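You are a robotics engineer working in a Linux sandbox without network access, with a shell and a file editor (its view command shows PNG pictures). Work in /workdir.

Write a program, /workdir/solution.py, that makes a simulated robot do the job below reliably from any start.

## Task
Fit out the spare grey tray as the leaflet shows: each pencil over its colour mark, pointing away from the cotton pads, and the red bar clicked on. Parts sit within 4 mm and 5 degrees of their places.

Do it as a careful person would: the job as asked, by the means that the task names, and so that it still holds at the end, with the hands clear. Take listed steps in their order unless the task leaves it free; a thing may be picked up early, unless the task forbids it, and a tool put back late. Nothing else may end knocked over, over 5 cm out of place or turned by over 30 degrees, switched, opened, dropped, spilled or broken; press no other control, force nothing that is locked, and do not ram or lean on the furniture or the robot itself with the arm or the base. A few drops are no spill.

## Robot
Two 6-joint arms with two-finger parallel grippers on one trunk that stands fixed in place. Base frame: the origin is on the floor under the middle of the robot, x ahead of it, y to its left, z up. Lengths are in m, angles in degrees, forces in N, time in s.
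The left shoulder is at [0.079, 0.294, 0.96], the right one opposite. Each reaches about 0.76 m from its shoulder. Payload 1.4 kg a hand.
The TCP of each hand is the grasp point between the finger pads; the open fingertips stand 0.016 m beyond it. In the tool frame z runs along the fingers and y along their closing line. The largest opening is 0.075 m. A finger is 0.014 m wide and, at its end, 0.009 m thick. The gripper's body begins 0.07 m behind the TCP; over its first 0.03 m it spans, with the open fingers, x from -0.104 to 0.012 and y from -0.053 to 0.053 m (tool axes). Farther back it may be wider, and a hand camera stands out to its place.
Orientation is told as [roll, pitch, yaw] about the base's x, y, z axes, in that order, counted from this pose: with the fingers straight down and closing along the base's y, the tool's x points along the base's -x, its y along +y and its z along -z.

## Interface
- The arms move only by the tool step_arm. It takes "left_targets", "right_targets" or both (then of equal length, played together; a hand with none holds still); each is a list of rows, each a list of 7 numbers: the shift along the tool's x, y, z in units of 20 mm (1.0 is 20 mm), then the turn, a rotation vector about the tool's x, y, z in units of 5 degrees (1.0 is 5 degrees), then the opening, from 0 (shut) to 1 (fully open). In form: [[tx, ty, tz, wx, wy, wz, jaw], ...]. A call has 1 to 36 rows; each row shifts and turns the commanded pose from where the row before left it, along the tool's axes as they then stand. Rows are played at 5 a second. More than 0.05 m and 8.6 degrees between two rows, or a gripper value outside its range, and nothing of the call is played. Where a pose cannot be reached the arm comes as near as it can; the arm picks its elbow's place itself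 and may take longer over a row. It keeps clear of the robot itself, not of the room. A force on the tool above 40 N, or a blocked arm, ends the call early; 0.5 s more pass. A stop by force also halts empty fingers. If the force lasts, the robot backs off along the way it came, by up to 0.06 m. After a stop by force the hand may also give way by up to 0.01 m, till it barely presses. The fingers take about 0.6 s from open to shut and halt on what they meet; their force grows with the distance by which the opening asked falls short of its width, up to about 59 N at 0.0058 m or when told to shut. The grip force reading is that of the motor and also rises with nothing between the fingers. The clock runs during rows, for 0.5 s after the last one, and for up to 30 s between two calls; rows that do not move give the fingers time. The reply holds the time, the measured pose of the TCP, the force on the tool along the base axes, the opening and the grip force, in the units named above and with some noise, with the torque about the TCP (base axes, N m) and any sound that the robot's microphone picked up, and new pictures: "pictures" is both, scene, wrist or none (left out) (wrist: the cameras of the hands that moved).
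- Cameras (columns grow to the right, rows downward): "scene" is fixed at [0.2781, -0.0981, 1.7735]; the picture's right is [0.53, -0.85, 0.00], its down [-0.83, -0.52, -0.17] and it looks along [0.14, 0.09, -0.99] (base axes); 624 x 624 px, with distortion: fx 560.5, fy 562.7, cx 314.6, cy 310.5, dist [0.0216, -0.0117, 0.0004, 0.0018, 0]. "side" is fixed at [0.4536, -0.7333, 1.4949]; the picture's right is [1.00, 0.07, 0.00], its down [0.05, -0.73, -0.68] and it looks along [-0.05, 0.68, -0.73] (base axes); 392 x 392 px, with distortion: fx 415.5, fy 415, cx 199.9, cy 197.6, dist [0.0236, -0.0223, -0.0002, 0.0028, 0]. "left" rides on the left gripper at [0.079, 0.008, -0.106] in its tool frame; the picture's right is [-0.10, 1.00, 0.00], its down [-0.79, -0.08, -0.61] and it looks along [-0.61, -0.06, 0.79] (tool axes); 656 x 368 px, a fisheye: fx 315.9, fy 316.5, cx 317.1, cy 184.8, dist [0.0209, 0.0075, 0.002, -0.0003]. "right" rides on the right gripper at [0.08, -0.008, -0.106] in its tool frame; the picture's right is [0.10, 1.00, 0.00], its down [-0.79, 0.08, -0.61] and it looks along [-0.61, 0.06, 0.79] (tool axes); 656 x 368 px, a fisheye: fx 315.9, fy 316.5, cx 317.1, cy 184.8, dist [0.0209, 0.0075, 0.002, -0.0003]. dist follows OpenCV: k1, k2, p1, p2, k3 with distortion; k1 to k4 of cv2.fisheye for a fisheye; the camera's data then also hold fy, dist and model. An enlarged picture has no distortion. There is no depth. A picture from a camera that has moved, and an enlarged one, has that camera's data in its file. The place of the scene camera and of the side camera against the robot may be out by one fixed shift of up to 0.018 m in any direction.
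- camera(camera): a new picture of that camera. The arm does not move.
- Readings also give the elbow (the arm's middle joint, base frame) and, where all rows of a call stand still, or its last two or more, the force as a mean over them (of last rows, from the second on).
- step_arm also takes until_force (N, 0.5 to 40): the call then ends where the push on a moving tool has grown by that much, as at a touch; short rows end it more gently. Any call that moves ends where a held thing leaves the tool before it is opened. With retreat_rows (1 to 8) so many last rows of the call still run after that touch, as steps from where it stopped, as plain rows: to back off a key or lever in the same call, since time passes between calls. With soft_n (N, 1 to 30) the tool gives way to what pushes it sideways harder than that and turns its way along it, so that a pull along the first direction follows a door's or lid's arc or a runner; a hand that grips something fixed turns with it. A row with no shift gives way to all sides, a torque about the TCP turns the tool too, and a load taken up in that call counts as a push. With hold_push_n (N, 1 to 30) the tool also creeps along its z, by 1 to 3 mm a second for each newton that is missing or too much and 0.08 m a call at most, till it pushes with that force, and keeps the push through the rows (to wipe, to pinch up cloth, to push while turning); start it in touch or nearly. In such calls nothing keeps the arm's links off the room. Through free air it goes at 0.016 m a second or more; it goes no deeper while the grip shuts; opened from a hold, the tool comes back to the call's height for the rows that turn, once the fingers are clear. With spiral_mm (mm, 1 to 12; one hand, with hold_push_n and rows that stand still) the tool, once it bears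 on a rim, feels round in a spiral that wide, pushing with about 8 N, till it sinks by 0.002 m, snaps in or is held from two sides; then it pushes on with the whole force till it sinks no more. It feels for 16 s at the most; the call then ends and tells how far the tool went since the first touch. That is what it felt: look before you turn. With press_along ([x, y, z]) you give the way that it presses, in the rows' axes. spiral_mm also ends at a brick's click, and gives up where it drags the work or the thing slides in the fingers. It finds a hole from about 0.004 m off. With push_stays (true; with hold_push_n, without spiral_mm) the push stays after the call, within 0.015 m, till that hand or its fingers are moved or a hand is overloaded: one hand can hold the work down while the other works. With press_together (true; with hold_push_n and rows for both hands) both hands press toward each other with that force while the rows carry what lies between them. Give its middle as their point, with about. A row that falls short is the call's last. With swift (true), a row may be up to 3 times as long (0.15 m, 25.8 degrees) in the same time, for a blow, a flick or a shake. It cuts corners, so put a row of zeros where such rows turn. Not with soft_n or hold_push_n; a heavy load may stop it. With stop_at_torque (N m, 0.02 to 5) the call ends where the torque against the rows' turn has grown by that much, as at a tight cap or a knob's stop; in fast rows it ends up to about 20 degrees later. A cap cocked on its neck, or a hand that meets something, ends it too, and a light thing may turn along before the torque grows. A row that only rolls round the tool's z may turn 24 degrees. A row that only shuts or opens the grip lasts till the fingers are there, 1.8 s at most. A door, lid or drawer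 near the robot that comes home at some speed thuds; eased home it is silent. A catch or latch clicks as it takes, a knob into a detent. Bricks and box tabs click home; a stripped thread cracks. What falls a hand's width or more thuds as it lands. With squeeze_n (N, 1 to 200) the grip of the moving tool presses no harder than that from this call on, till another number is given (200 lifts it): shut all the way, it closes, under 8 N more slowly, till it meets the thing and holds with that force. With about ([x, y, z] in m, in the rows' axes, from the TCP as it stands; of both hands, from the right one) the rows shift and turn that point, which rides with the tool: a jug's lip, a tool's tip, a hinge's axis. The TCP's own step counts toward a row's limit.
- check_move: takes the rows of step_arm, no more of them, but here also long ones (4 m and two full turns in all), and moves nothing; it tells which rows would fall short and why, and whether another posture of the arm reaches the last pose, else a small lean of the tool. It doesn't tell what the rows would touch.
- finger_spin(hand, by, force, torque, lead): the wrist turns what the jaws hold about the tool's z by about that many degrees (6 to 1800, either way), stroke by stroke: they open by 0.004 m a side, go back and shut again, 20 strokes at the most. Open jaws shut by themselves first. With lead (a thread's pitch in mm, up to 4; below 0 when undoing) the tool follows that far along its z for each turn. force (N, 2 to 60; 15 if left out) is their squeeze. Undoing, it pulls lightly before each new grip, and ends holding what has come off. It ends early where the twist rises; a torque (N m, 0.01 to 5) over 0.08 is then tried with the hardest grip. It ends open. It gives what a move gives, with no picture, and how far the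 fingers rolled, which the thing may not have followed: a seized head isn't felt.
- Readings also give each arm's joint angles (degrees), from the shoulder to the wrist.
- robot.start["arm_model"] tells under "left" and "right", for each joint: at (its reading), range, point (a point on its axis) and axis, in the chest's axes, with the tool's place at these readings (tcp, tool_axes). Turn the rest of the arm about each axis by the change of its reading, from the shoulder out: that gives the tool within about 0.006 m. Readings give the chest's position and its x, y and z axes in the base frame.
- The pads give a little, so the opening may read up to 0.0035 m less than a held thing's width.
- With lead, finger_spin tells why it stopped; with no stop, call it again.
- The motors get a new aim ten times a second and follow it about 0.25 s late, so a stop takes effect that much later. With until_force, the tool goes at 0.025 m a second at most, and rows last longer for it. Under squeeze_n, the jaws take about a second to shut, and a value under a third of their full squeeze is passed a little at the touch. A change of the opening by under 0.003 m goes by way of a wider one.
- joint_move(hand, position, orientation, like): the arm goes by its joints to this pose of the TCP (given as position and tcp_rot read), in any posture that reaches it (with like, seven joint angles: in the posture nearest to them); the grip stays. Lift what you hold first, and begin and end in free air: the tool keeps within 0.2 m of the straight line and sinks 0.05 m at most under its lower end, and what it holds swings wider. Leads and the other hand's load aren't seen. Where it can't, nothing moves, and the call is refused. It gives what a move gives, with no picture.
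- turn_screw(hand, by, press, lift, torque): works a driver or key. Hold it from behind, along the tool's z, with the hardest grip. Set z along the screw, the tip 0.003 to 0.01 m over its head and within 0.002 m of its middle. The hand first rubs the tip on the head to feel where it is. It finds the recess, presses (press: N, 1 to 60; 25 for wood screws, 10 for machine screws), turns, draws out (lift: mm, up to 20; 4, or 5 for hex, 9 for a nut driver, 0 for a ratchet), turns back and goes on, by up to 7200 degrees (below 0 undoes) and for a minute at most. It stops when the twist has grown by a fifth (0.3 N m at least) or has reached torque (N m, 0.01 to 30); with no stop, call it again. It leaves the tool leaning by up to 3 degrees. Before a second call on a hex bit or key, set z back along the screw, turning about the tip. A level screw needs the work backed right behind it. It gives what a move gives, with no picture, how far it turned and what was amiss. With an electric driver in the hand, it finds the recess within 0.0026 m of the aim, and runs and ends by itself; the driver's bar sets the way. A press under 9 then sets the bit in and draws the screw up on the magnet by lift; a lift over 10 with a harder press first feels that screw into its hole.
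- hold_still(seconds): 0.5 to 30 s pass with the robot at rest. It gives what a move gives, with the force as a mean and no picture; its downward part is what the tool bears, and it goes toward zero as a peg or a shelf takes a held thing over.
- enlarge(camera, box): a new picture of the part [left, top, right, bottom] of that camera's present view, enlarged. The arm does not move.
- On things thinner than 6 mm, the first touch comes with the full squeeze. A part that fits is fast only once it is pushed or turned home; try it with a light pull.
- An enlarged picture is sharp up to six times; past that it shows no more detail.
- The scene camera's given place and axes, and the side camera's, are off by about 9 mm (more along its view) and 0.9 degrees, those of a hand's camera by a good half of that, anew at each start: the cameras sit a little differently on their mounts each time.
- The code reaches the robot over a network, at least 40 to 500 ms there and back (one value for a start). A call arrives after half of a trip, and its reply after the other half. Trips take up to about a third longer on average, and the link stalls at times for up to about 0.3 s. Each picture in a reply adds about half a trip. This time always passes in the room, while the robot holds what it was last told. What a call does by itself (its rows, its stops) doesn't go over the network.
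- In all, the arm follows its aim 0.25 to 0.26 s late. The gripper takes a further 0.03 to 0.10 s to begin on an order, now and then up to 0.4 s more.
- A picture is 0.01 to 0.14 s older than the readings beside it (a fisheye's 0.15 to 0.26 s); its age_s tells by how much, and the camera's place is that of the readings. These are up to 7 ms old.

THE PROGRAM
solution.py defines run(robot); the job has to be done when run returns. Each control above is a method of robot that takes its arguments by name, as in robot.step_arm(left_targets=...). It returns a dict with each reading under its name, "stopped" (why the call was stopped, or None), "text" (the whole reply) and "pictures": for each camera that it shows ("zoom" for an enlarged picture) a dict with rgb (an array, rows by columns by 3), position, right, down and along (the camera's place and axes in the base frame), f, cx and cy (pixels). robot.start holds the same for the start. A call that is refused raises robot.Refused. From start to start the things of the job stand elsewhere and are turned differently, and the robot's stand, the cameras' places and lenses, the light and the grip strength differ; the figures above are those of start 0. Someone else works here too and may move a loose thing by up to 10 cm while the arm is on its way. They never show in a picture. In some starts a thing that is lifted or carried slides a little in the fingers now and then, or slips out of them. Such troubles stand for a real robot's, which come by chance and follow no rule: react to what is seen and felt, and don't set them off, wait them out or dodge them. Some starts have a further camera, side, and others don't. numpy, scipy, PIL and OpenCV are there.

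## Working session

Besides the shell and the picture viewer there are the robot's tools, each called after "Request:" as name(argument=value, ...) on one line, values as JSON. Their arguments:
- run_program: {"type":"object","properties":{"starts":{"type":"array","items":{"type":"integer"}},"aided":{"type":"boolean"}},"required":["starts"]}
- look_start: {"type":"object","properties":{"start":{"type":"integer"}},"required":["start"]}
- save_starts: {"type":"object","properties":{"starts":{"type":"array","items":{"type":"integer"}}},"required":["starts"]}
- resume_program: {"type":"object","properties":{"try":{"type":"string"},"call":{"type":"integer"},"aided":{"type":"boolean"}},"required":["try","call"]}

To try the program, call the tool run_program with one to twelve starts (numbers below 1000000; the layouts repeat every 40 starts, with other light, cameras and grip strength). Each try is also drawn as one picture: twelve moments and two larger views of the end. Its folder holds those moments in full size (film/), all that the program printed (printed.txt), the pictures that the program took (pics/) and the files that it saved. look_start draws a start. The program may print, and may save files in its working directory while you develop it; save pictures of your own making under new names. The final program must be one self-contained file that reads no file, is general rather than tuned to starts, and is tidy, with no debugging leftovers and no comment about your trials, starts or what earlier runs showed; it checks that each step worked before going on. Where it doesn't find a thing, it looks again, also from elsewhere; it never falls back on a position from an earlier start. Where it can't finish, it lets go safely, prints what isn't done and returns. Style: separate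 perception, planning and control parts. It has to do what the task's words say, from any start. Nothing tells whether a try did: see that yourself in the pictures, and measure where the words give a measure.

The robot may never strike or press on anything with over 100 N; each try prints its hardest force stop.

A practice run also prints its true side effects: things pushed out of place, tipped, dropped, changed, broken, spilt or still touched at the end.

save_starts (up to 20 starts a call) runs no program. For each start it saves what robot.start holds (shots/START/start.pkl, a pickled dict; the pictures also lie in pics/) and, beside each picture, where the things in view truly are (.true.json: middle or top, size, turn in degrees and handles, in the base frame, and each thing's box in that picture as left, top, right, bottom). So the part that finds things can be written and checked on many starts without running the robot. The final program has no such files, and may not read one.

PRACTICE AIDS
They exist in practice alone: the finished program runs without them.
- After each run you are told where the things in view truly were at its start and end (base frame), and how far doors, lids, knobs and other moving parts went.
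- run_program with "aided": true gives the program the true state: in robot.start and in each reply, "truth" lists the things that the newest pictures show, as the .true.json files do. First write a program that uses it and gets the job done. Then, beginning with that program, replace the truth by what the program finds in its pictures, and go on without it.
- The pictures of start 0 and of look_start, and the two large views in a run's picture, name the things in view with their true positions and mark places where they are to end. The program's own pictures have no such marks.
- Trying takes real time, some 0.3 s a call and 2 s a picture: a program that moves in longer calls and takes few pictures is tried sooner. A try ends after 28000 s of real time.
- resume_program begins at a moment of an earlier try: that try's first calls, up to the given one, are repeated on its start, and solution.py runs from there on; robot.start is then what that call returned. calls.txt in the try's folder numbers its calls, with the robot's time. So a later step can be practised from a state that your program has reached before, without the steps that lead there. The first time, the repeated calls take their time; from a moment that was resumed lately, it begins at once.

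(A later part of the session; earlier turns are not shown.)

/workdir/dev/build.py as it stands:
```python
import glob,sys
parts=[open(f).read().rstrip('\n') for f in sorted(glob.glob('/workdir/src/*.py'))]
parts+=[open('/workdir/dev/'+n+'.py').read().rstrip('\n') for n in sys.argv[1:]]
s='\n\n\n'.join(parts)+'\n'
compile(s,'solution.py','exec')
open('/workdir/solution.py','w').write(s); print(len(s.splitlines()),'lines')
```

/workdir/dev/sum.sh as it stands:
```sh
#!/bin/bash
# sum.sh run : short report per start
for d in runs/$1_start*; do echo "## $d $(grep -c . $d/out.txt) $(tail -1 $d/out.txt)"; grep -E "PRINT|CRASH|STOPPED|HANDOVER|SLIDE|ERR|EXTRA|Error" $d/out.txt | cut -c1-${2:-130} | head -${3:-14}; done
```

```bash
cd /workdir && cat src/60_job.py
```

```text
# ======================================================================
# Control: the job
# ======================================================================


class GiveUp(Exception):
    """The job cannot be finished."""


class Scout:
    """Moves the cameras to where they show what has to be known."""

    SWEEP = ((170, -220), (200, 0), (170, 220), (0, 220), (0, 0), (0, -240))

    def __init__(self, lookout, crew, world):
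        self.lookout, self.crew, self.world = lookout, crew, world

    def look(self, arm, without=None):
        """A look from where a hand is. If that is at odds with the board, it finds its bearings from higher up."""
        view = self.lookout.look(arm, self.crew.beside(arm), without)
        if not view.at_odds:
            return view
        if len(self.crew.at_work()) == 1:
            arm.model.loosen()
            for swing in (40, -40, 0):
                self.aim(arm, (40, 0, 0), [swing], 190)
                if self.lookout.look(arm, [], without).fixed:
                    break
        raise Setback("the board does not show where it should")

    def aim(self, arm, spot, swings, distance):
        """Points a hand at a spot, turned by one of `swings` from the arm's line of reach, as far as it can."""
        reach = heading(np.asarray(spot) - carry(arm.model.base, arm.kinematics.points[0]))
        target = vantage(arm.model, spot, [reach + swing for swing in swings], distance)
        if target is not None:
            with contextlib.suppress(OutOfReach):
                self.crew.travel(arm, target)

    def look_from(self, arm, spot, swings, distance, without=None):
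        self.aim(arm, spot, swings, distance)
        return self.look(arm, without)

    def first_survey(self):
        for arm in self.crew.at_work():
            arm.anchor()
            self.crew.swing_aside(arm)
        surveys = (self.lookout.survey(camera) for camera in self.lookout.cameras)
        survey = next((survey for survey in surveys if survey), None)
        if survey is None:
            raise Setback("the board does not show")
        self.lookout.locate(survey, self.world.parts)
        for model in self.crew.models.values():
            model.begin(self.lookout.board)

    def calibrate(self, hand):
        """Finds the camera's seat on a hand, and the arm's errors, from a few looks at the tray."""
        arm = self.crew.call_up(hand)
        model, views = arm.model, []
        for y, swing, distance in ((60, 45, 160), (-60, -50, 110), (0, 0, 130), (60, 50, 100), (0, 0, 80)):
            views.append(self.look_from(arm, (10, y, 0), [swing], distance))
            if model.mount is model.lens:
                mount = fit_mount(views, model.lens, arm.opening)
                model.mount = model.mount if mount is None else mount
        mount = fit_mount(views, model.lens, arm.opening)
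        if mount is None or sum(view.fixed for view in views) < 2:
            raise Setback("its pictures do not match the board and the fingers")
        model.mount = mount

    def look_round(self, arm, part):
        """Looks from other sides for a part that does not show where it was. Tells whether it is found."""
        for swings, distance in (((-45, 45), 110), ((0,), 170)):
            if self.lookout.track(self.look_from(arm, part.pose[:3, 3], swings, distance, part), part):
                return True
        return False

    def search(self, part):
        """Looks for a part with the fixed cameras, and then with the hands' cameras all over the board."""
        self.crew.call_up()
        for camera in self.lookout.cameras:
            survey = self.lookout.survey(camera)
            if survey:
                self.lookout.locate(survey, [part])
            if part.pose is not None:
                return
        for x, y in self.SWEEP:
            in_base = carry(self.lookout.board, (x, y, 0))
            view = self.look_from(self.crew.call_up("left" if in_base[1] > 0 else "right"), (x, y, 0), [0], 150)
            if self.lookout.track(view, part):
                return
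        raise Setback("it is nowhere to be seen")

    def inspect(self, part, view=None):
        """Takes note of how a part sits in its place. Unless a view leaves no doubt, it looks from the side."""
        arm = self.crew.nearest()
        across = heading(part.goal[:3, 0]) - heading(part.goal[:3, 3] - arm.model.stand[:3, 3])
        sighting = view and self.lookout.in_place(view, part)
        if not (sighting and sighting.clear and part.sits(sighting.pose, 0.6)):
            for swing, distance in ((90, 90), (45, 120)):
                view = self.look_from(arm, part.goal[:3, 3], [across - swing, across + swing], distance, part)
                sighting = self.lookout.in_place(view, part)
                if sighting.likely:
                    break
        part.seen_at(sighting.pose if sighting.likely else None)

    def review(self):
        """Looks over all that has been laid loose into the tray."""
        for kind, y in (("pencil", PENCIL_Y), ("block", DIVIDER_Y + 45)):
            view = self.look_from(self.crew.nearest(), (0, y, RIM_Z), [0], 110)
            for part in self.world.parts:
                if part.fitted and part.kind == kind:
                    self.inspect(part, view)


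class Fitter:
    """Picks parts up and brings them to their places."""

    def __init__(self, scout):
        self.scout, self.lookout, self.crew, self.world = scout, scout.lookout, scout.crew, scout.world

    def planner(self, part):
        return Planner(self.world, self.crew.models, part)

    def fit(self, part):
        for _ in range(3):
            if part.pose is None:
                self.scout.search(part)
            if part.sits(part.pose):
                self.scout.inspect(part)
            if not (part.fitted or part.only_slid()):
                self.deliver(self.pick_up(part))
            for _ in range(3):
                if part.only_slid():
                    self.slide_home(part)
            if part.fitted:
                return
        raise Setback("it has only been moved about")

    def pick_up(self, part):
        """Takes a part where it lies, and tells which arm holds it."""
        pick, looked_round = self.planner(part).plan(), False
        for _ in range(5):
            if pick is None:
                part.pose = None
                raise Setback("no hand can take it where it lies")
            arm = self.crew.call_up(pick.grasp.hand)
            self.crew.travel(arm, outlook(arm.model, pick.tool))
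            if not self.lookout.track(self.scout.look(arm, part), part) and not looked_round:
                looked_round = self.scout.look_round(arm, part)
                if not looked_round:
                    part.pose = None
                    raise Setback("it is not where it was")
            pick = self.planner(part).plan(pick.grasp)
            if pick and pick.grasp.hand == arm.hand and max(gap(arm.pose, outlook(arm.model, pick.tool))) < 18:
                arm.set_jaw(pick.opening)
                arm.move([backed_off(pick.tool, 16)])
                part.tried.append(pick.grasp)
                self.grip(arm, part, part.pose, pick.grasp, pick.tool)
                part.pose, part.seated = None, False
                arm.creep(shift(z=8) @ arm.pose)
                arm.move([shift(z=HOVER - 8) @ arm.pose])
                return arm
        raise Setback("it does not keep still")

    def grip(self, arm, part, part_pose, grasp, tool):
        """Moves open fingers round a part, down onto the ground if it is that low, and shuts them on it."""
        arm.creep(tool)
        arm.settle(tool, 1.8)
        if gap(arm.pose, tool)[0] > 4:
            raise Setback("the fingers have met something")
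        grounds = [solid for solid in self.world.solids(part) if solid.material in GROUNDS]
        if clearance(grounds, carry(tool, hand_points(math.ceil(grasp.width))[0])).min() < 2:
            arm.creep(shift(z=-4) @ tool)
        arm.set_jaw(0, squeeze_n=12 if part.material == "pads" else 25)
        if not max(grasp.width - 6, 0.8) < arm.opening < grasp.width + (7 if part.kind == "bar" else 4):
            raise Setback("the fingers have not shut on it")
        offset = step_of(inverse(part_pose @ grasp.hold) @ arm.pose)
        arm.part, arm.grasp = part, grasp._replace(hold=grasp.hold @ nudge(offset * [1, 0, 1, 0, 1, 0]),
                                                   width=max(grasp.width, arm.opening))

    def check_hold(self, arm):
        """Takes note of how the hand's camera now shows the part in the hand."""
        view = self.scout.look(arm)
        hold = self.lookout.in_hand(view, arm) if arm.opening > 0.8 else None
        if hold is None:
            raise Setback("it does not show in the hand")
        arm.grasp = arm.grasp._replace(hold=hold)

    def deliver(self, arm):
        """Brings a held part to its place, or to a free spot from which it can be taken better."""
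        part = arm.part
        way = self.planner(part).onward(arm.grasp)
        for _ in range(5):
            if way is None:
                raise Setback("it cannot be brought to its place as it is held")
            if isinstance(way, Handover):
                arm = self.hand_over(arm, way)
            else:
                self.crew.travel(arm, shift(z=HOVER) @ way.place @ arm.grasp.hold)
                self.check_hold(arm)
            way = self.planner(part).onward(arm.grasp, way)
            if isinstance(way, Put) and max(gap(arm.part_pose, shift(z=HOVER) @ way.place)) < 14:
                break
        else:
            raise Setback("it does not keep still in the hand")
        if way.final and part.kind == "wall":
            self.slot_in(arm, way.place)
        elif way.final and part.kind == "bar":
            self.click_on(arm, way.place)
        else:
            self.lower(arm, way.place)
        self.let_go(arm, way.opening)
        if way.final and part.kind == "bar":
            part.seen_at(part.goal)
        elif way.final:
            self.scout.inspect(part, None if part.kind == "wall" else self.scout.look(arm, part))
            if not (part.fitted or part.only_slid()):
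                raise Setback("it does not sit in its place")

    def slide_home(self, part):
        """Drags a pencil along its notches to its place, wedged between the tips of the fingers."""
        touch = self.planner(part).touch()
        if touch is None:
            raise Setback("no hand reaches it")
        arm = self.crew.call_up(touch.hand)
        self.crew.travel(arm, shift(z=HOVER) @ touch.tool)
        sighting = self.lookout.in_place(self.scout.look(arm, part), part)
        if sighting.clear:
            part.seen_at(sighting.pose)
        if part.only_slid():
            arm.set_jaw(5.5)
            arm.move([shift(z=7) @ touch.tool])
            arm.settle(shift(z=7) @ touch.tool, 1.5)
            arm.creep(shift(z=-4.5) @ touch.tool)
            arm.drag(shift(z=-4.5) @ touch.tool, -part.slide(part.pose) * part.goal[:3, 0])
            arm.creep(shift(z=8) @ arm.pose)
            arm.move([shift(z=HOVER) @ touch.tool])
            arm.set_jaw(FULL_OPENING)
            self.scout.inspect(part, self.scout.look(arm, part))

    def hand_over(self, giver, meeting):
        """Passes a part to the other hand, and tells which arm that is."""
        part, grasp = giver.part, meeting.grasp
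        taker = self.crew.arms[grasp.hand]
        self.crew.travel(giver, meeting.place @ giver.grasp.hold)
        self.check_hold(giver)
        taker.set_jaw(grasp.width + 24)
        where = giver.part_pose
        self.crew.travel(taker, where @ grasp.hold @ shift(z=-75))
        for back in (65, 35):
            taker.move([where @ grasp.hold @ shift(z=-back)])
            where = self.lookout.offered(self.scout.look(taker), giver, where)
            if where is None:
                raise Setback("the other hand does not see it")
        taker.move([where @ grasp.hold @ shift(z=-16)])
        self.grip(taker, part, where, grasp, where @ grasp.hold)
        giver.set_jaw(giver.grasp.width + 12)
        giver.part = None
        giver.move([giver.pose @ shift(z=-55)], 6)
        giver.set_jaw(FULL_OPENING)
        self.crew.park(giver)
        return taker

    @staticmethod
    def lower(arm, place):
        tool = place @ arm.grasp.hold
        arm.move([shift(z=12) @ tool])
        arm.settle(shift(z=12) @ tool, 2.0)
        if arm.creep(tool) < 5:
            arm.settle(tool, 1.5)

    def slot_in(self, arm, place):
        """Dips one end of a wall into the tray, slides that end home, and lets the other follow."""
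        part = arm.part
        depth, insets = (21.0, (1.8, 4.0, 0.0, 2.5)) if part.material == "divider" else (24.5, (6.0, 8.0, 4.0))

        def at(inset, height, tilt):
            return dipped(part, place, arm.grasp.hold, inset, height, tilt)

        for inset in insets:
            arm.move([at(inset, RIM_Z + 6, DIP)], 8)
            self.check_hold(arm)
            arm.settle(at(inset, RIM_Z + 6, DIP), 1.5)
            if (arm.creep(at(inset, depth, DIP)) < 4.5
                    and arm.creep(at(-3, depth, DIP), at(-3, depth - 1, 0), at(-1, 15, 0)) < 4.5
                    and arm.creep(at(0, FLOOR_Z - 1.5, 0)) < 5.5):
                return
            self.lift(arm, RIM_Z + 8)
        raise Setback("it does not go down its slots")

    def click_on(self, arm, place):
        """Sets the bar's legs over the rim and presses it down, a little aside each time that it does not snap."""
        arm.heard = ""
        for x, y in ((0, 0), (0, 0), (2.5, 0), (-2.5, 0), (0, 1.5), (0, -1.5)):
            self.lower(arm, shift(x, y, 2) @ place)
            arm.press(20)
            if "snap" in arm.heard or "click" in arm.heard:
                return
            self.lift(arm, RIM_Z + 12)
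            self.check_hold(arm)
        raise Setback("it does not click on")

    @staticmethod
    def lift(arm, height):
        """Raises a hand until it and its load are above a height."""
        rise = height - carry(arm.pose, arm.points())[:, 2].min()
        if rise > 0:
            arm.move([shift(z=rise) @ arm.pose], 5, learn=False)

    @staticmethod
    def let_go(arm, opening):
        part, where = arm.part, arm.part_pose
        arm.set_jaw(opening)
        part.pose, arm.part = part.upright(where), None
        arm.creep(backed_off(arm.pose, 12))
        arm.move([shift(z=HOVER) @ arm.pose])
        arm.set_jaw(FULL_OPENING)

    def free_hands(self):
        """After a setback: lays down what a hand still holds, and leaves the hands open and clear."""
        for arm in sorted(self.crew.at_work(), key=lambda arm: arm.part is not None):
            if arm.part and arm.opening < max(arm.grasp.width - 6, 0.8):
                arm.part = None
            if arm.part:
                self.crew.call_up(arm.hand)
                self.lift(arm, RIM_Z + 35)
                put = self.planner(arm.part).aside(arm.grasp)
                self.crew.travel(arm, shift(z=RIM_Z + 35) @ put.place @ arm.grasp.hold)
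                self.lower(arm, put.place)
                self.let_go(arm, put.opening)
            elif arm.jaw < FULL_OPENING:
                arm.set_jaw(max(arm.jaw, arm.opening + 5))
                arm.creep(backed_off(arm.pose, 12))
                self.lift(arm, RIM_Z + 15)
                arm.set_jaw(FULL_OPENING)


class Job:
    """The leaflet's steps in their order, each checked and begun anew where it has not worked."""

    def __init__(self, robot):
        self.troubles = (Setback, robot.Refused)
        self.world = World()
        self.crew = Crew(robot, self.world)
        self.scout = Scout(Lookout(robot, self.world), self.crew, self.world)
        self.fitter = Fitter(self.scout)

    def persist(self, name, step, attempts):
        for attempt in range(attempts):
            try:
                if attempt:
                    self.fitter.free_hands()
                return step()
            except self.troubles as trouble:
                print(f"{name}: {trouble}")
        raise GiveUp(name)

    def do(self):
        self.persist("first survey", self.scout.first_survey, 3)
        for hand in self.crew.arms:
            self.persist(f"{hand} camera", functools.partial(self.scout.calibrate, hand), 3)
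        *contents, bar = self.world.parts
        self.complete(contents)
        self.fit(bar)
        self.persist("review", self.scout.review, 3)

    def fit(self, part):
        self.persist(part.name, functools.partial(self.fitter.fit, part), 6)

    def complete(self, parts):
        """Fits those of some parts that are not in their places, until a review finds them all there."""
        for _ in range(3):
            for part in parts:
                if not part.fitted:
                    self.fit(part)
            self.persist("review", self.scout.review, 3)
            if all(part.fitted for part in parts):
                return
        raise GiveUp("parts do not stay in their places")

    def withdraw(self):
        self.fitter.free_hands()
        self.crew.call_up()


def run(robot):
    job = Job(robot)
    try:
        job.do()
    except GiveUp as step:
        print(f"Given up at: {step}")
    try:
        job.persist("withdrawing", job.withdraw, 3)
    except GiveUp:
        print("Not done: the hands are not clear")
    missing = [part.name for part in job.world.parts if not part.fitted]
    print("Not done: " + ", ".join(missing) if missing else "The tray is fitted out.")
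```

```bash
cd /workdir && python dev/build.py dbg err && cp -r src src_v021
```

```text
2505 lines
```

Request:
run_program(starts=[1,2,3,5,7,8,9,12,14,10], aided=true)

```text
start 1: the program ran to its end; ended at 1198 s after 537 calls; force stops 0; side effects: none; picture: runs/022_start1/film.png
truly, at the start (base frame, m): tray divider middle [0.581, 0.075, 0.761], turned -90.0 degrees; pencil rest middle [0.582, 0.042, 0.757], turned 99.0 degrees; pencil rest middle [0.605, -0.027, 0.757], turned 76.0 degrees; carmine studio pencil middle [0.472, 0.23, 0.767], turned -90.0 degrees; tangerine studio pencil middle [0.586, 0.23, 0.767], turned 90.0 degrees; lemon studio pencil middle [0.358, 0.23, 0.767], turned -90.0 degrees; leaf studio pencil middle [0.548, 0.23, 0.767], turned -90.0 degrees; turquoise studio pencil middle [0.434, 0.23, 0.767], turned 90.0 degrees; cobalt studio pencil middle [0.624, 0.23, 0.767], turned -90.0 degrees; plum studio pencil middle [0.396, 0.23, 0.767], turned -90.0 degrees; blush studio pencil middle [0.51, 0.23, 0.767], turned -90.0 degrees; banded cotton pad bundle middle [0.393, -0.393, 0.752], turned 160.0 degrees; pink block eraser middle [0.482, -0.319, 0.755], turned -71.0 degrees; green block eraser middle [0.496, -0.394, 0.747], turned 8.0 degrees; clip bar middle [0.657, -0.197, 0.757], turned 45.0 degrees; pencil project board middle [0.491, -0.01, 0.754], turned -90.0 degrees
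truly, at the end (base frame, m): tray divider middle [0.407, -0.006, 0.765], turned -90.0 degrees; pencil rest middle [0.406, -0.049, 0.761], turned 90.0 degrees; pencil rest middle [0.406, -0.149, 0.761], turned 90.0 degrees; carmine studio pencil middle [0.352, -0.099, 0.768], turned -90.0 degrees; tangerine studio pencil middle [0.368, -0.103, 0.768], turned -90.0 degrees; lemon studio pencil middle [0.383, -0.103, 0.768], turned -90.0 degrees; leaf studio pencil middle [0.399, -0.101, 0.768], turned -90.0 degrees; turquoise studio pencil middle [0.414, -0.102, 0.768], turned -90.0 degrees; cobalt studio pencil middle [0.43, -0.105, 0.768], turned -90.0 degrees; plum studio pencil middle [0.445, -0.101, 0.768], turned -90.0 degrees; blush studio pencil middle [0.461, -0.102, 0.768], turned -90.0 degrees; banded cotton pad bundle middle [0.435, 0.05, 0.764], turned -90.0 degrees; pink block eraser middle [0.373, 0.077, 0.759], turned -90.0 degrees; green block eraser middle [0.372, 0.033, 0.759], turned -90.0 degrees; clip bar middle [0.407, -0.099, 0.782], turned 90.0 degrees

start 2: the program ran to its end; ended at 1437 s after 624 calls; force stops 0; side effects: none; picture: runs/022_start2/film.png
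truly, at the start (base frame, m): tray divider middle [0.431, 0.025, 0.761], turned -90.0 degrees; pencil rest middle [0.53, -0.014, 0.743], turned 167.0 degrees; pencil rest middle [0.496, -0.258, 0.757], turned 63.0 degrees; carmine studio pencil middle [0.322, 0.18, 0.767], turned -90.0 degrees; tangerine studio pencil middle [0.436, 0.18, 0.767], turned 90.0 degrees; lemon studio pencil middle [0.208, 0.18, 0.767], turned -90.0 degrees; leaf studio pencil middle [0.398, 0.18, 0.767], turned -90.0 degrees; turquoise studio pencil middle [0.284, 0.18, 0.767], turned 90.0 degrees; cobalt studio pencil middle [0.474, 0.18, 0.767], turned -90.0 degrees; plum studio pencil middle [0.246, 0.18, 0.767], turned -90.0 degrees; blush studio pencil middle [0.36, 0.18, 0.767], turned -90.0 degrees; banded cotton pad bundle middle [0.438, -0.375, 0.76], turned 9.0 degrees; pink block eraser middle [0.275, -0.448, 0.747], turned -162.0 degrees; green block eraser middle [0.29, -0.29, 0.755], turned -133.0 degrees; clip bar middle [0.425, -0.131, 0.759], turned 82.0 degrees; spare grey tray middle [0.256, -0.095, 0.763], turned -90.0 degrees
truly, at the end (base frame, m): tray divider middle [0.256, -0.055, 0.765], turned -90.0 degrees; pencil rest middle [0.255, -0.199, 0.761], turned -90.0 degrees; pencil rest middle [0.256, -0.099, 0.761], turned 90.0 degrees; carmine studio pencil middle [0.201, -0.149, 0.768], turned -90.0 degrees; tangerine studio pencil middle [0.217, -0.153, 0.768], turned -90.0 degrees; lemon studio pencil middle [0.232, -0.152, 0.768], turned -90.0 degrees; leaf studio pencil middle [0.248, -0.151, 0.768], turned -90.0 degrees; turquoise studio pencil middle [0.263, -0.154, 0.768], turned -90.0 degrees; cobalt studio pencil middle [0.279, -0.156, 0.768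], turned -90.0 degrees; plum studio pencil middle [0.294, -0.151, 0.768], turned -90.0 degrees; blush studio pencil middle [0.31, -0.15, 0.768], turned -90.0 degrees; banded cotton pad bundle middle [0.282, 0.001, 0.764], turned 89.0 degrees; pink block eraser middle [0.221, 0.026, 0.759], turned -92.0 degrees; green block eraser middle [0.22, -0.017, 0.759], turned -90.0 degrees; clip bar middle [0.256, -0.149, 0.782], turned 89.0 degrees

start 3: the program ran to its end; ended at 1354 s after 584 calls; force stops 0; side effects: none; picture: runs/022_start3/film.png
truly, at the start (base frame, m): tray divider middle [0.481, 0.175, 0.761], turned -90.0 degrees; pencil rest middle [0.582, 0.109, 0.755], turned -117.0 degrees; pencil rest middle [0.481, 0.045, 0.757], turned -90.0 degrees; carmine studio pencil middle [0.372, 0.33, 0.767], turned -90.0 degrees; tangerine studio pencil middle [0.486, 0.33, 0.767], turned 90.0 degrees; lemon studio pencil middle [0.258, 0.33, 0.767], turned -90.0 degrees; leaf studio pencil middle [0.448, 0.33, 0.767], turned -90.0 degrees; turquoise studio pencil middle [0.334, 0.33, 0.767], turned 90.0 degrees; cobalt studio pencil middle [0.524, 0.33, 0.767], turned -90.0 degrees; plum studio pencil middle [0.296, 0.33, 0.767], turned -90.0 degrees; blush studio pencil middle [0.41, 0.33, 0.767], turned -90.0 degrees; banded cotton pad bundle middle [0.476, -0.129, 0.76], turned -127.0 degrees; pink block eraser middle [0.317, -0.268, 0.752], turned 50.0 degrees; green block eraser middle [0.44, -0.304, 0.747], turned 20.0 degrees; clip bar middle [0.557, -0.02, 0.757], turned -99.0 degrees; spare grey tray middle [0.306, 0.055, 0.763], turned -90.0 degrees
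truly, at the end (base frame, m): tray divider middle [0.305, 0.095, 0.765], turned -90.0 degrees; pencil rest middle [0.305, -0.05, 0.761], turned -90.0 degrees; pencil rest middle [0.305, 0.05, 0.761], turned -90.0 degrees; carmine studio pencil middle [0.251, 0.001, 0.768], turned -90.0 degrees; tangerine studio pencil middle [0.266, -0.003, 0.768], turned -90.0 degrees; lemon studio pencil middle [0.282, -0.002, 0.768], turned -90.0 degrees; leaf studio pencil middle [0.297, -0.001, 0.768], turned -90.0 degrees; turquoise studio pencil middle [0.313, 0.0, 0.768], turned -90.0 degrees; cobalt studio pencil middle [0.328, -0.005, 0.768], turned -90.0 degrees; plum studio pencil middle [0.344, -0.002, 0.768], turned -90.0 degrees; blush studio pencil middle [0.359, -0.003, 0.768], turned -90.0 degrees; banded cotton pad bundle middle [0.333, 0.153, 0.764], turned -90.0 degrees; pink block eraser middle [0.27, 0.177, 0.759], turned -90.0 degrees; green block eraser middle [0.272, 0.134, 0.763], turned -90.0 degrees; clip bar middle [0.305, 0.0, 0.782], turned -90.0 degrees

start 5: the program ran to its end; ended at 1015 s after 391 calls; force stops 0; side effects: none; picture: runs/022_start5/film.png
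truly, at the start (base frame, m): tray divider middle [0.531, 0.025, 0.761], turned -90.0 degrees; pencil rest middle [0.663, 0.092, 0.743], turned 43.0 degrees; pencil rest middle [0.537, -0.136, 0.757], turned 95.0 degrees; carmine studio pencil middle [0.422, 0.18, 0.767], turned -90.0 degrees; tangerine studio pencil middle [0.536, 0.18, 0.767], turned 90.0 degrees; lemon studio pencil middle [0.308, 0.18, 0.767], turned -90.0 degrees; leaf studio pencil middle [0.498, 0.18, 0.767], turned -90.0 degrees; turquoise studio pencil middle [0.384, 0.18, 0.767], turned 90.0 degrees; cobalt studio pencil middle [0.574, 0.18, 0.767], turned -90.0 degrees; plum studio pencil middle [0.346, 0.18, 0.767], turned -90.0 degrees; blush studio pencil middle [0.46, 0.18, 0.767], turned -90.0 degrees; banded cotton pad bundle middle [0.301, -0.355, 0.76], turned 51.0 degrees; pink block eraser middle [0.465, -0.316, 0.755], turned -158.0 degrees; green block eraser middle [0.451, -0.408, 0.753], turned -98.0 degrees; clip bar middle [0.591, -0.21, 0.757], turned -59.0 degrees; spare grey tray middle [0.356, -0.095, 0.763], turned -90.0 degrees
truly, at the end (base frame, m): tray divider middle [0.356, -0.057, 0.765], turned -90.0 degrees; pencil rest middle [0.356, -0.201, 0.761], turned -90.0 degrees; pencil rest middle [0.355, -0.101, 0.761], turned 90.0 degrees; carmine studio pencil middle [0.302, -0.151, 0.768], turned -89.0 degrees; tangerine studio pencil middle [0.317, -0.153, 0.768], turned -89.0 degrees; lemon studio pencil middle [0.333, -0.152, 0.768], turned -89.0 degrees; leaf studio pencil middle [0.348, -0.152, 0.768], turned -89.0 degrees; turquoise studio pencil middle [0.364, -0.154, 0.768], turned -89.0 degrees; cobalt studio pencil middle [0.379, -0.155, 0.768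], turned -89.0 degrees; plum studio pencil middle [0.395, -0.153, 0.768], turned -89.0 degrees; blush studio pencil middle [0.41, -0.154, 0.768], turned -89.0 degrees; banded cotton pad bundle middle [0.384, 0.002, 0.764], turned 90.0 degrees; pink block eraser middle [0.32, 0.023, 0.759], turned -90.0 degrees; green block eraser middle [0.321, -0.02, 0.759], turned -90.0 degrees; clip bar middle [0.356, -0.151, 0.782], turned -90.0 degrees

start 7: the program ran to its end; ended at 1156 s after 463 calls; force stops 0; side effects: none; picture: runs/022_start7/film.png
truly, at the start (base frame, m): tray divider middle [0.431, -0.025, 0.761], turned -90.0 degrees; pencil rest middle [0.495, -0.174, 0.757], turned 102.0 degrees; pencil rest middle [0.355, -0.375, 0.757], turned -42.0 degrees; carmine studio pencil middle [0.322, 0.13, 0.767], turned -90.0 degrees; tangerine studio pencil middle [0.436, 0.13, 0.767], turned 90.0 degrees; lemon studio pencil middle [0.208, 0.13, 0.767], turned -90.0 degrees; leaf studio pencil middle [0.398, 0.13, 0.767], turned -90.0 degrees; turquoise studio pencil middle [0.284, 0.13, 0.767], turned 90.0 degrees; cobalt studio pencil middle [0.474, 0.13, 0.767], turned -90.0 degrees; plum studio pencil middle [0.246, 0.13, 0.767], turned -90.0 degrees; blush studio pencil middle [0.36, 0.13, 0.767], turned -90.0 degrees; banded cotton pad bundle middle [0.198, -0.424, 0.76], turned 73.0 degrees; pink block eraser middle [0.451, -0.342, 0.755], turned -171.0 degrees; green block eraser middle [0.358, -0.506, 0.747], turned -81.0 degrees; clip bar middle [0.442, -0.285, 0.758], turned 87.0 degrees; spare grey tray middle [0.256, -0.145, 0.763], turned -90.0 degrees
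truly, at the end (base frame, m): tray divider middle [0.255, -0.105, 0.765], turned -90.0 degrees; pencil rest middle [0.254, -0.25, 0.761], turned -90.0 degrees; pencil rest middle [0.254, -0.15, 0.761], turned 90.0 degrees; carmine studio pencil middle [0.2, -0.201, 0.768], turned -90.0 degrees; tangerine studio pencil middle [0.216, -0.204, 0.768], turned -90.0 degrees; lemon studio pencil middle [0.231, -0.204, 0.768], turned -90.0 degrees; leaf studio pencil middle [0.247, -0.205, 0.768], turned -90.0 degrees; turquoise studio pencil middle [0.262, -0.203, 0.768], turned -90.0 degrees; cobalt studio pencil middle [0.278, -0.207, 0.768], turned -90.0 degrees; plum studio pencil middle [0.293, -0.203, 0.768], turned -90.0 degrees; blush studio pencil middle [0.309, -0.201, 0.768], turned -90.0 degrees; banded cotton pad bundle middle [0.285, -0.046, 0.768], turned 90.0 degrees; pink block eraser middle [0.22, -0.025, 0.759], turned -89.0 degrees; green block eraser middle [0.218, -0.068, 0.759], turned -90.0 degrees; clip bar middle [0.442, -0.285, 0.758], turned 87.0 degrees

start 8: the program ran to its end; ended at 791 s after 319 calls; force stops 0; side effects: none; picture: runs/022_start8/film.png
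truly, at the start (base frame, m): tray divider middle [0.431, 0.125, 0.761], turned -90.0 degrees; pencil rest middle [0.546, 0.046, 0.749], turned -161.0 degrees; pencil rest middle [0.492, -0.168, 0.757], turned 8.0 degrees; carmine studio pencil middle [0.322, 0.28, 0.767], turned -90.0 degrees; tangerine studio pencil middle [0.436, 0.28, 0.767], turned 90.0 degrees; lemon studio pencil middle [0.208, 0.28, 0.767], turned -90.0 degrees; leaf studio pencil middle [0.398, 0.28, 0.767], turned -90.0 degrees; turquoise studio pencil middle [0.284, 0.28, 0.767], turned 90.0 degrees; cobalt studio pencil middle [0.474, 0.28, 0.767], turned -90.0 degrees; plum studio pencil middle [0.246, 0.28, 0.767], turned -90.0 degrees; blush studio pencil middle [0.36, 0.28, 0.767], turned -90.0 degrees; banded cotton pad bundle middle [0.195, -0.308, 0.759], turned -91.0 degrees; pink block eraser middle [0.268, -0.347, 0.747], turned -74.0 degrees; green block eraser middle [0.446, -0.115, 0.755], turned -22.0 degrees; clip bar middle [0.416, -0.28, 0.757], turned -21.0 degrees; pencil project board middle [0.341, 0.04, 0.754], turned -90.0 degrees
truly, at the end (base frame, m): tray divider middle [0.255, 0.045, 0.765], turned -90.0 degrees; pencil rest middle [0.255, -0.099, 0.761], turned -90.0 degrees; pencil rest middle [0.255, 0.001, 0.761], turned 90.0 degrees; carmine studio pencil middle [0.201, -0.046, 0.768], turned -90.0 degrees; tangerine studio pencil middle [0.216, -0.052, 0.768], turned -90.0 degrees; lemon studio pencil middle [0.232, -0.052, 0.768], turned -90.0 degrees; leaf studio pencil middle [0.247, -0.052, 0.768], turned -90.0 degrees; turquoise studio pencil middle [0.263, -0.051, 0.768], turned -90.0 degrees; cobalt studio pencil middle [0.278, -0.056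, 0.768], turned -90.0 degrees; plum studio pencil middle [0.294, -0.05, 0.768], turned -90.0 degrees; blush studio pencil middle [0.309, -0.051, 0.768], turned -90.0 degrees; banded cotton pad bundle middle [0.195, -0.308, 0.759], turned -91.0 degrees; pink block eraser middle [0.268, -0.347, 0.747], turned -74.0 degrees; green block eraser middle [0.446, -0.115, 0.755], turned -22.0 degrees; clip bar middle [0.416, -0.28, 0.757], turned -21.0 degrees

start 9: the program ran to its end; ended at 1054 s after 437 calls; force stops 0; side effects: none; picture: runs/022_start9/film.png
truly, at the start (base frame, m): tray divider middle [0.531, 0.125, 0.761], turned -90.0 degrees; pencil rest middle [0.648, 0.185, 0.749], turned 15.0 degrees; pencil rest middle [0.55, 0.075, 0.757], turned 91.0 degrees; carmine studio pencil middle [0.422, 0.28, 0.767], turned -90.0 degrees; tangerine studio pencil middle [0.536, 0.28, 0.767], turned 90.0 degrees; lemon studio pencil middle [0.308, 0.28, 0.767], turned -90.0 degrees; leaf studio pencil middle [0.498, 0.28, 0.767], turned -90.0 degrees; turquoise studio pencil middle [0.384, 0.28, 0.767], turned 90.0 degrees; cobalt studio pencil middle [0.574, 0.28, 0.767], turned -90.0 degrees; plum studio pencil middle [0.346, 0.28, 0.767], turned -90.0 degrees; blush studio pencil middle [0.46, 0.28, 0.767], turned -90.0 degrees; banded cotton pad bundle middle [0.372, -0.209, 0.76], turned 168.0 degrees; pink block eraser middle [0.513, -0.159, 0.755], turned 90.0 degrees; green block eraser middle [0.266, -0.244, 0.754], turned -128.0 degrees; clip bar middle [0.497, -0.258, 0.758], turned -10.0 degrees; spare grey tray middle [0.356, 0.005, 0.763], turned -90.0 degrees
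truly, at the end (base frame, m): tray divider middle [0.355, 0.044, 0.765], turned -90.0 degrees; pencil rest middle [0.356, -0.1, 0.761], turned 90.0 degrees; pencil rest middle [0.355, 0.0, 0.761], turned 90.0 degrees; carmine studio pencil middle [0.301, -0.052, 0.768], turned -90.0 degrees; tangerine studio pencil middle [0.317, -0.05, 0.768], turned -90.0 degrees; lemon studio pencil middle [0.332, -0.05, 0.768], turned -90.0 degrees; leaf studio pencil middle [0.348, -0.052, 0.768], turned -90.0 degrees; turquoise studio pencil middle [0.363, -0.051, 0.768], turned -90.0 degrees; cobalt studio pencil middle [0.379, -0.054, 0.768], turned -90.0 degrees; plum studio pencil middle [0.394, -0.05, 0.768], turned -90.0 degrees; blush studio pencil middle [0.41, -0.05, 0.768], turned -90.0 degrees; banded cotton pad bundle middle [0.383, 0.101, 0.764], turned -90.0 degrees; pink block eraser middle [0.321, 0.125, 0.759], turned 90.0 degrees; green block eraser middle [0.318, 0.082, 0.759], turned -90.0 degrees; clip bar middle [0.355, -0.05, 0.782], turned -90.0 degrees

start 12: the program ran to its end; ended at 2169 s after 1039 calls; force stops 0; side effects: none; picture: runs/022_start12/film.png
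truly, at the start (base frame, m): tray divider middle [0.531, 0.075, 0.761], turned -90.0 degrees; pencil rest middle [0.627, -0.02, 0.755], turned -87.0 degrees; pencil rest middle [0.479, -0.084, 0.757], turned 12.0 degrees; carmine studio pencil middle [0.422, 0.23, 0.767], turned -90.0 degrees; tangerine studio pencil middle [0.536, 0.23, 0.767], turned 90.0 degrees; lemon studio pencil middle [0.308, 0.23, 0.767], turned -90.0 degrees; leaf studio pencil middle [0.498, 0.23, 0.767], turned -90.0 degrees; turquoise studio pencil middle [0.384, 0.23, 0.767], turned 90.0 degrees; cobalt studio pencil middle [0.574, 0.23, 0.767], turned -90.0 degrees; plum studio pencil middle [0.346, 0.23, 0.767], turned -90.0 degrees; blush studio pencil middle [0.46, 0.23, 0.767], turned -90.0 degrees; banded cotton pad bundle middle [0.559, -0.247, 0.76], turned -105.0 degrees; pink block eraser middle [0.623, -0.114, 0.753], turned -155.0 degrees; green block eraser middle [0.544, -0.132, 0.755], turned 164.0 degrees; clip bar middle [0.483, -0.265, 0.759], turned 2.0 degrees; pencil project board middle [0.441, -0.01, 0.754], turned -90.0 degrees
truly, at the end (base frame, m): tray divider middle [0.355, -0.008, 0.765], turned -90.0 degrees; pencil rest middle [0.356, -0.052, 0.761], turned -90.0 degrees; pencil rest middle [0.356, -0.152, 0.761], turned -90.0 degrees; carmine studio pencil middle [0.302, -0.101, 0.768], turned -90.0 degrees; tangerine studio pencil middle [0.318, -0.109, 0.768], turned -90.0 degrees; lemon studio pencil middle [0.333, -0.107, 0.768], turned -90.0 degrees; leaf studio pencil middle [0.349, -0.105, 0.768], turned -90.0 degrees; turquoise studio pencil middle [0.364, -0.107, 0.768], turned -90.0 degrees; cobalt studio pencil middle [0.38, -0.108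, 0.768], turned -90.0 degrees; plum studio pencil middle [0.395, -0.105, 0.768], turned -90.0 degrees; blush studio pencil middle [0.411, -0.104, 0.768], turned -90.0 degrees; banded cotton pad bundle middle [0.383, 0.05, 0.764], turned 91.0 degrees; pink block eraser middle [0.319, 0.072, 0.759], turned -90.0 degrees; green block eraser middle [0.319, 0.03, 0.759], turned 90.0 degrees; clip bar middle [0.484, -0.266, 0.759], turned 2.0 degrees

start 14: the program ran to its end; ended at 959 s after 397 calls; force stops 0; side effects: none; picture: runs/022_start14/film.png
truly, at the start (base frame, m): tray divider middle [0.431, 0.075, 0.761], turned -90.0 degrees; pencil rest middle [0.45, 0.033, 0.757], turned 80.0 degrees; pencil rest middle [0.406, -0.152, 0.757], turned -17.0 degrees; carmine studio pencil middle [0.322, 0.23, 0.767], turned -90.0 degrees; tangerine studio pencil middle [0.436, 0.23, 0.767], turned 90.0 degrees; lemon studio pencil middle [0.208, 0.23, 0.767], turned -90.0 degrees; leaf studio pencil middle [0.398, 0.23, 0.767], turned -90.0 degrees; turquoise studio pencil middle [0.284, 0.23, 0.767], turned 90.0 degrees; cobalt studio pencil middle [0.474, 0.23, 0.767], turned -90.0 degrees; plum studio pencil middle [0.246, 0.23, 0.767], turned -90.0 degrees; blush studio pencil middle [0.36, 0.23, 0.767], turned -90.0 degrees; banded cotton pad bundle middle [0.299, -0.389, 0.757], turned -37.0 degrees; pink block eraser middle [0.288, -0.242, 0.755], turned -14.0 degrees; green block eraser middle [0.305, -0.306, 0.755], turned -84.0 degrees; clip bar middle [0.541, -0.153, 0.747], turned -1.0 degrees; pencil project board middle [0.341, -0.01, 0.754], turned -90.0 degrees
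truly, at the end (base frame, m): tray divider middle [0.256, -0.007, 0.765], turned -90.0 degrees; pencil rest middle [0.255, -0.051, 0.761], turned -90.0 degrees; pencil rest middle [0.255, -0.151, 0.761], turned -90.0 degrees; carmine studio pencil middle [0.322, 0.229, 0.767], turned -90.0 degrees; tangerine studio pencil middle [0.436, 0.229, 0.767], turned 90.0 degrees; lemon studio pencil middle [0.208, 0.229, 0.767], turned -90.0 degrees; leaf studio pencil middle [0.247, -0.103, 0.768], turned -90.0 degrees; turquoise studio pencil middle [0.263, -0.103, 0.768], turned -90.0 degrees; cobalt studio pencil middle [0.278, -0.102, 0.768], turned -90.0 degrees; plum studio pencil middle [0.293, -0.101, 0.768], turned -90.0 degrees; blush studio pencil middle [0.309, -0.102, 0.768], turned -90.0 degrees; banded cotton pad bundle middle [0.299, -0.39, 0.757], turned -36.0 degrees; pink block eraser middle [0.287, -0.243, 0.755], turned -14.0 degrees; green block eraser middle [0.304, -0.307, 0.755], turned -84.0 degrees; clip bar middle [0.541, -0.153, 0.747], turned -1.0 degrees

start 10: the program ran to its end; ended at 985 s after 437 calls; force stops 0; side effects: none; picture: runs/022_start10/film.png
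truly, at the start (base frame, m): tray divider middle [0.581, 0.075, 0.761], turned -90.0 degrees; pencil rest middle [0.574, -0.168, 0.757], turned 75.0 degrees; pencil rest middle [0.587, -0.263, 0.757], turned -31.0 degrees; carmine studio pencil middle [0.472, 0.23, 0.767], turned -90.0 degrees; tangerine studio pencil middle [0.586, 0.23, 0.767], turned 90.0 degrees; lemon studio pencil middle [0.358, 0.23, 0.767], turned -90.0 degrees; leaf studio pencil middle [0.548, 0.23, 0.767], turned -90.0 degrees; turquoise studio pencil middle [0.434, 0.23, 0.767], turned 90.0 degrees; cobalt studio pencil middle [0.624, 0.23, 0.767], turned -90.0 degrees; plum studio pencil middle [0.396, 0.23, 0.767], turned -90.0 degrees; blush studio pencil middle [0.51, 0.23, 0.767], turned -90.0 degrees; banded cotton pad bundle middle [0.346, -0.288, 0.76], turned -145.0 degrees; pink block eraser middle [0.501, -0.389, 0.747], turned 110.0 degrees; green block eraser middle [0.417, -0.416, 0.747], turned 84.0 degrees; clip bar middle [0.694, -0.038, 0.751], turned -169.0 degrees; spare grey tray middle [0.406, -0.045, 0.763], turned -90.0 degrees
truly, at the end (base frame, m): tray divider middle [0.406, -0.006, 0.765], turned -90.0 degrees; pencil rest middle [0.406, -0.05, 0.761], turned 90.0 degrees; pencil rest middle [0.406, -0.15, 0.761], turned -90.0 degrees; carmine studio pencil middle [0.352, -0.1, 0.768], turned -90.0 degrees; tangerine studio pencil middle [0.367, -0.104, 0.768], turned -90.0 degrees; lemon studio pencil middle [0.383, -0.104, 0.768], turned -90.0 degrees; leaf studio pencil middle [0.398, -0.104, 0.768], turned -90.0 degrees; turquoise studio pencil middle [0.414, -0.1, 0.768], turned -90.0 degrees; cobalt studio pencil middle [0.429, -0.105, 0.768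], turned -90.0 degrees; plum studio pencil middle [0.445, -0.102, 0.768], turned -90.0 degrees; blush studio pencil middle [0.46, -0.103, 0.768], turned -90.0 degrees; banded cotton pad bundle middle [0.432, 0.053, 0.764], turned -90.0 degrees; pink block eraser middle [0.371, 0.075, 0.759], turned 90.0 degrees; green block eraser middle [0.371, 0.032, 0.759], turned 90.0 degrees; clip bar middle [0.406, -0.1, 0.782], turned -90.0 degrees
```

```bash
cd /workdir && dev/sum.sh 022 150 22
```

```text
## runs/022_start1 527 [537 1198] END r1480
[165 373]   ERR (0, -4.0)
[175 389]   SLIDE 3.4
[192 428]   SLIDE 3.0
[205 453]   SLIDE 3.1
[311 708]   ERR (0, 4.5)
[320 725]   SLIDE -3.5
[337 765]   SLIDE -2.5
[352 792]   SLIDE -2.6
[440 984]   SLIDE 3.8
[453 1012]   SLIDE 3.1
[466 1038]   SLIDE 3.3
[504 1128]   ERR (0, 2.5)
[516 1146] EXTRA [('heard', 'snap')]
[537 1198] PRINT Not done: blue pencil
## runs/022_start10 431 [437 985] END r1250
[157 361]   ERR (0, -4.0)
[251 579]   ERR (0, 4.5)
[287 651] PRINT cotton pads: it does not sit in its place
[313 707] PRINT cotton pads: it does not sit in its place
[401 904] PRINT red bar: the fingers have not shut on it
[415 934]   ERR (0, 2.5)
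[418 940] EXTRA [('heard', 'snap')]
[437 985] PRINT The tray is fitted out.
## runs/022_start12 1011 [1039 2169] END r2305
[175 393]   ERR (0, -4.0)
[187 411]   SLIDE 4.3
[203 450]   SLIDE 3.8
[270 598]   SLIDE 2.9
[318 732]   ERR (0, 4.5)
[328 749]   SLIDE -3.6
[344 789]   SLIDE -6.5
[357 816]   SLIDE -5.9
[373 848]   SLIDE -4.4
[389 879]   SLIDE -4.0
[402 906]   SLIDE -4.3
[417 935]   SLIDE -3.8
[433 966]   SLIDE -3.9
[449 998]   SLIDE -3.8
[465 1028] PRINT red pencil: it has only been moved about
[465 1028]   SLIDE -3.8
[480 1057]   SLIDE -6.0
[496 1089]   SLIDE -4.1
[508 1114]   SLIDE -4.2
[520 1139]   SLIDE -4.1
[533 1166]   SLIDE -3.8
[547 1193]   SLIDE -3.6
## runs/022_start14 354 [397 959] END r1356
[28 87] PRINT right camera: the board does not show where it should
[69 174] PRINT first pencil rest: no hand can take it where it lies
[112 296] PRINT first pencil rest: it does not go down its slots
[151 372] PRINT first pencil rest: it does not go down its slots
[246 588]   SLIDE -3.1
[256 617] STOPPED stopped in row 3 (right hand): the held thing left the tool; the commanded pose is now the measured one
[256 617] EXTRA [('stopped in row 3 (right hand)', 'the held thing left the tool; the commanded pose is now the measured one')]
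[257 618] PRINT purple pencil: stopped in row 3 (right hand): the held thing left the tool; the commanded pose is now the measured one
[263 628]   SLIDE -2.9
[290 694]   ERR (0, -4.0)
[345 811] PRINT yellow pencil: no hand can take it where it lies
[356 842] PRINT yellow pencil: no hand can take it where it lies
[367 876] PRINT yellow pencil: no hand can take it where it lies
[375 887] PRINT yellow pencil: no hand can take it where it lies
[384 914] PRINT yellow pencil: no hand can take it where it lies
[395 949] PRINT yellow pencil: no hand can take it where it lies
[395 949] PRINT Given up at: yellow pencil
[397 959] PRINT Not done: yellow pencil, orange pencil, red pencil, cotton pads, green eraser, pink eraser, red bar
## runs/022_start2 577 [624 1437] END r1691
[116 316]   HANDOVER (157.6 7.4 94.7 17.2 14.4 79.1) r tip(0.0 0.0 -2.3) z(3.4 -0.0 -9.4) w6.0
[205 539]   ERR (0, -4.0)
[218 556]   SLIDE 7.3
[234 596]   SLIDE 5.2
[250 626]   SLIDE 5.1
[266 656]   SLIDE 4.7
[282 686]   SLIDE 4.2
[294 711]   SLIDE 3.7
[377 898]   SLIDE 2.7
[388 918] STOPPED stopped in row 3 (right hand): the held thing left the tool; the commanded pose is now the measured one
[388 918] EXTRA [('stopped in row 3 (right hand)', 'the held thing left the tool; the commanded pose is now the measured one')]
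[389 919] PRINT yellow pencil: stopped in row 3 (right hand): the held thing left the tool; the commanded pose is now the measured one
[393 924]   SLIDE 3.7
[409 951]   SLIDE 2.6
[425 982]   SLIDE 2.5
[475 1106]   ERR (0, 4.5)
[596 1380]   ERR (0, 3.5)
[609 1399] EXTRA [('heard', 'snap')]
[624 1437] PRINT Not done: blue pencil, cotton pads
## runs/022_start3 561 [584 1354] END r1579
[162 387]   ERR (0, -4.0)
[189 447]   SLIDE -2.9
[203 474]   SLIDE -2.8
[216 501]   SLIDE -2.4
[300 694]   ERR (0, 4.5)
[311 713]   SLIDE -4.3
[324 742]   SLIDE -3.8
[336 771]   SLIDE -3.6
[352 803]   SLIDE -3.3
[366 834]   SLIDE -3.1
[379 863]   SLIDE -3.0
[417 943] PRINT cotton pads: it does not sit in its place
[493 1139] PRINT pink eraser: the fingers have met something
[562 1301]   ERR (0, 2.5)
[565 1308] EXTRA [('heard', 'snap')]
[584 1354] PRINT The tray is fitted out.
## runs/022_start5 376 [391 1015] END r1219
[98 271]   HANDOVER (3.9 2.6 105.4 37.3 13.6 38.4) r tip(-31.0 0.0 -3.7) z(0.0 0.0 -10.0) w6.0
[181 483]   ERR (0, -4.0)
[272 707]   ERR (0, 4.5)
[368 952]   ERR (0, -1.5)
[372 961] EXTRA [('heard', 'snap')]
[391 1015] PRINT The tray is fitted out.
## runs/022_start7 471 [463 1156] END r1456
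[167 418]   ERR (0, -4.0)
[177 433]   SLIDE 5.9
[194 475]   SLIDE 4.6
[209 503]   SLIDE 4.7
[224 532]   SLIDE 4.0
[237 559]   SLIDE 4.0
[323 786]   ERR (0, 4.5)
[398 956] PRINT pink eraser: the fingers have met something
[433 1049]   SLIDE 3.9
[447 1098]   SLIDE 4.1
[461 1144] PRINT Given up at: parts do not stay in their places
[463 1156] PRINT Not done: blue pencil, red bar
## runs/022_start8 315 [319 791] END r933
[154 392]   ERR (0, -4.0)
[163 410]   SLIDE 5.4
[177 440]   SLIDE 4.5
[192 471]   SLIDE 4.0
[207 504]   SLIDE 3.5
[223 537]   SLIDE 3.1
[307 763]   ERR (0, 4.5)
[317 782]   SLIDE -3.7
[317 782] PRINT red pencil: no hand reaches it
[317 782]   SLIDE -3.7
[317 782] PRINT red pencil: no hand reaches it
[317 782]   SLIDE -3.7
[317 782] PRINT red pencil: no hand reaches it
[317 782]   SLIDE -3.7
[317 782] PRINT red pencil: no hand reaches it
[317 782]   SLIDE -3.7
[317 782] PRINT red pencil: no hand reaches it
[317 782]   SLIDE -3.7
[317 782] PRINT red pencil: no hand reaches it
[317 782] PRINT Given up at: red pencil
[319 791] PRINT Not done: red pencil, cotton pads, green eraser, pink eraser, red bar
## runs/022_start9 423 [437 1054] END r1260
[44 127] PRINT divider: the fingers have met something
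[106 264] PRINT second pencil rest: the board does not show where it should
[189 459]   SLIDE -2.9
[217 534]   ERR (0, -4.0)
[310 761]   ERR (0, 4.5)
[409 986]   ERR (0, 2.5)
[414 995] EXTRA [('heard', 'snap')]
[437 1054] PRINT The tray is fitted out.
```

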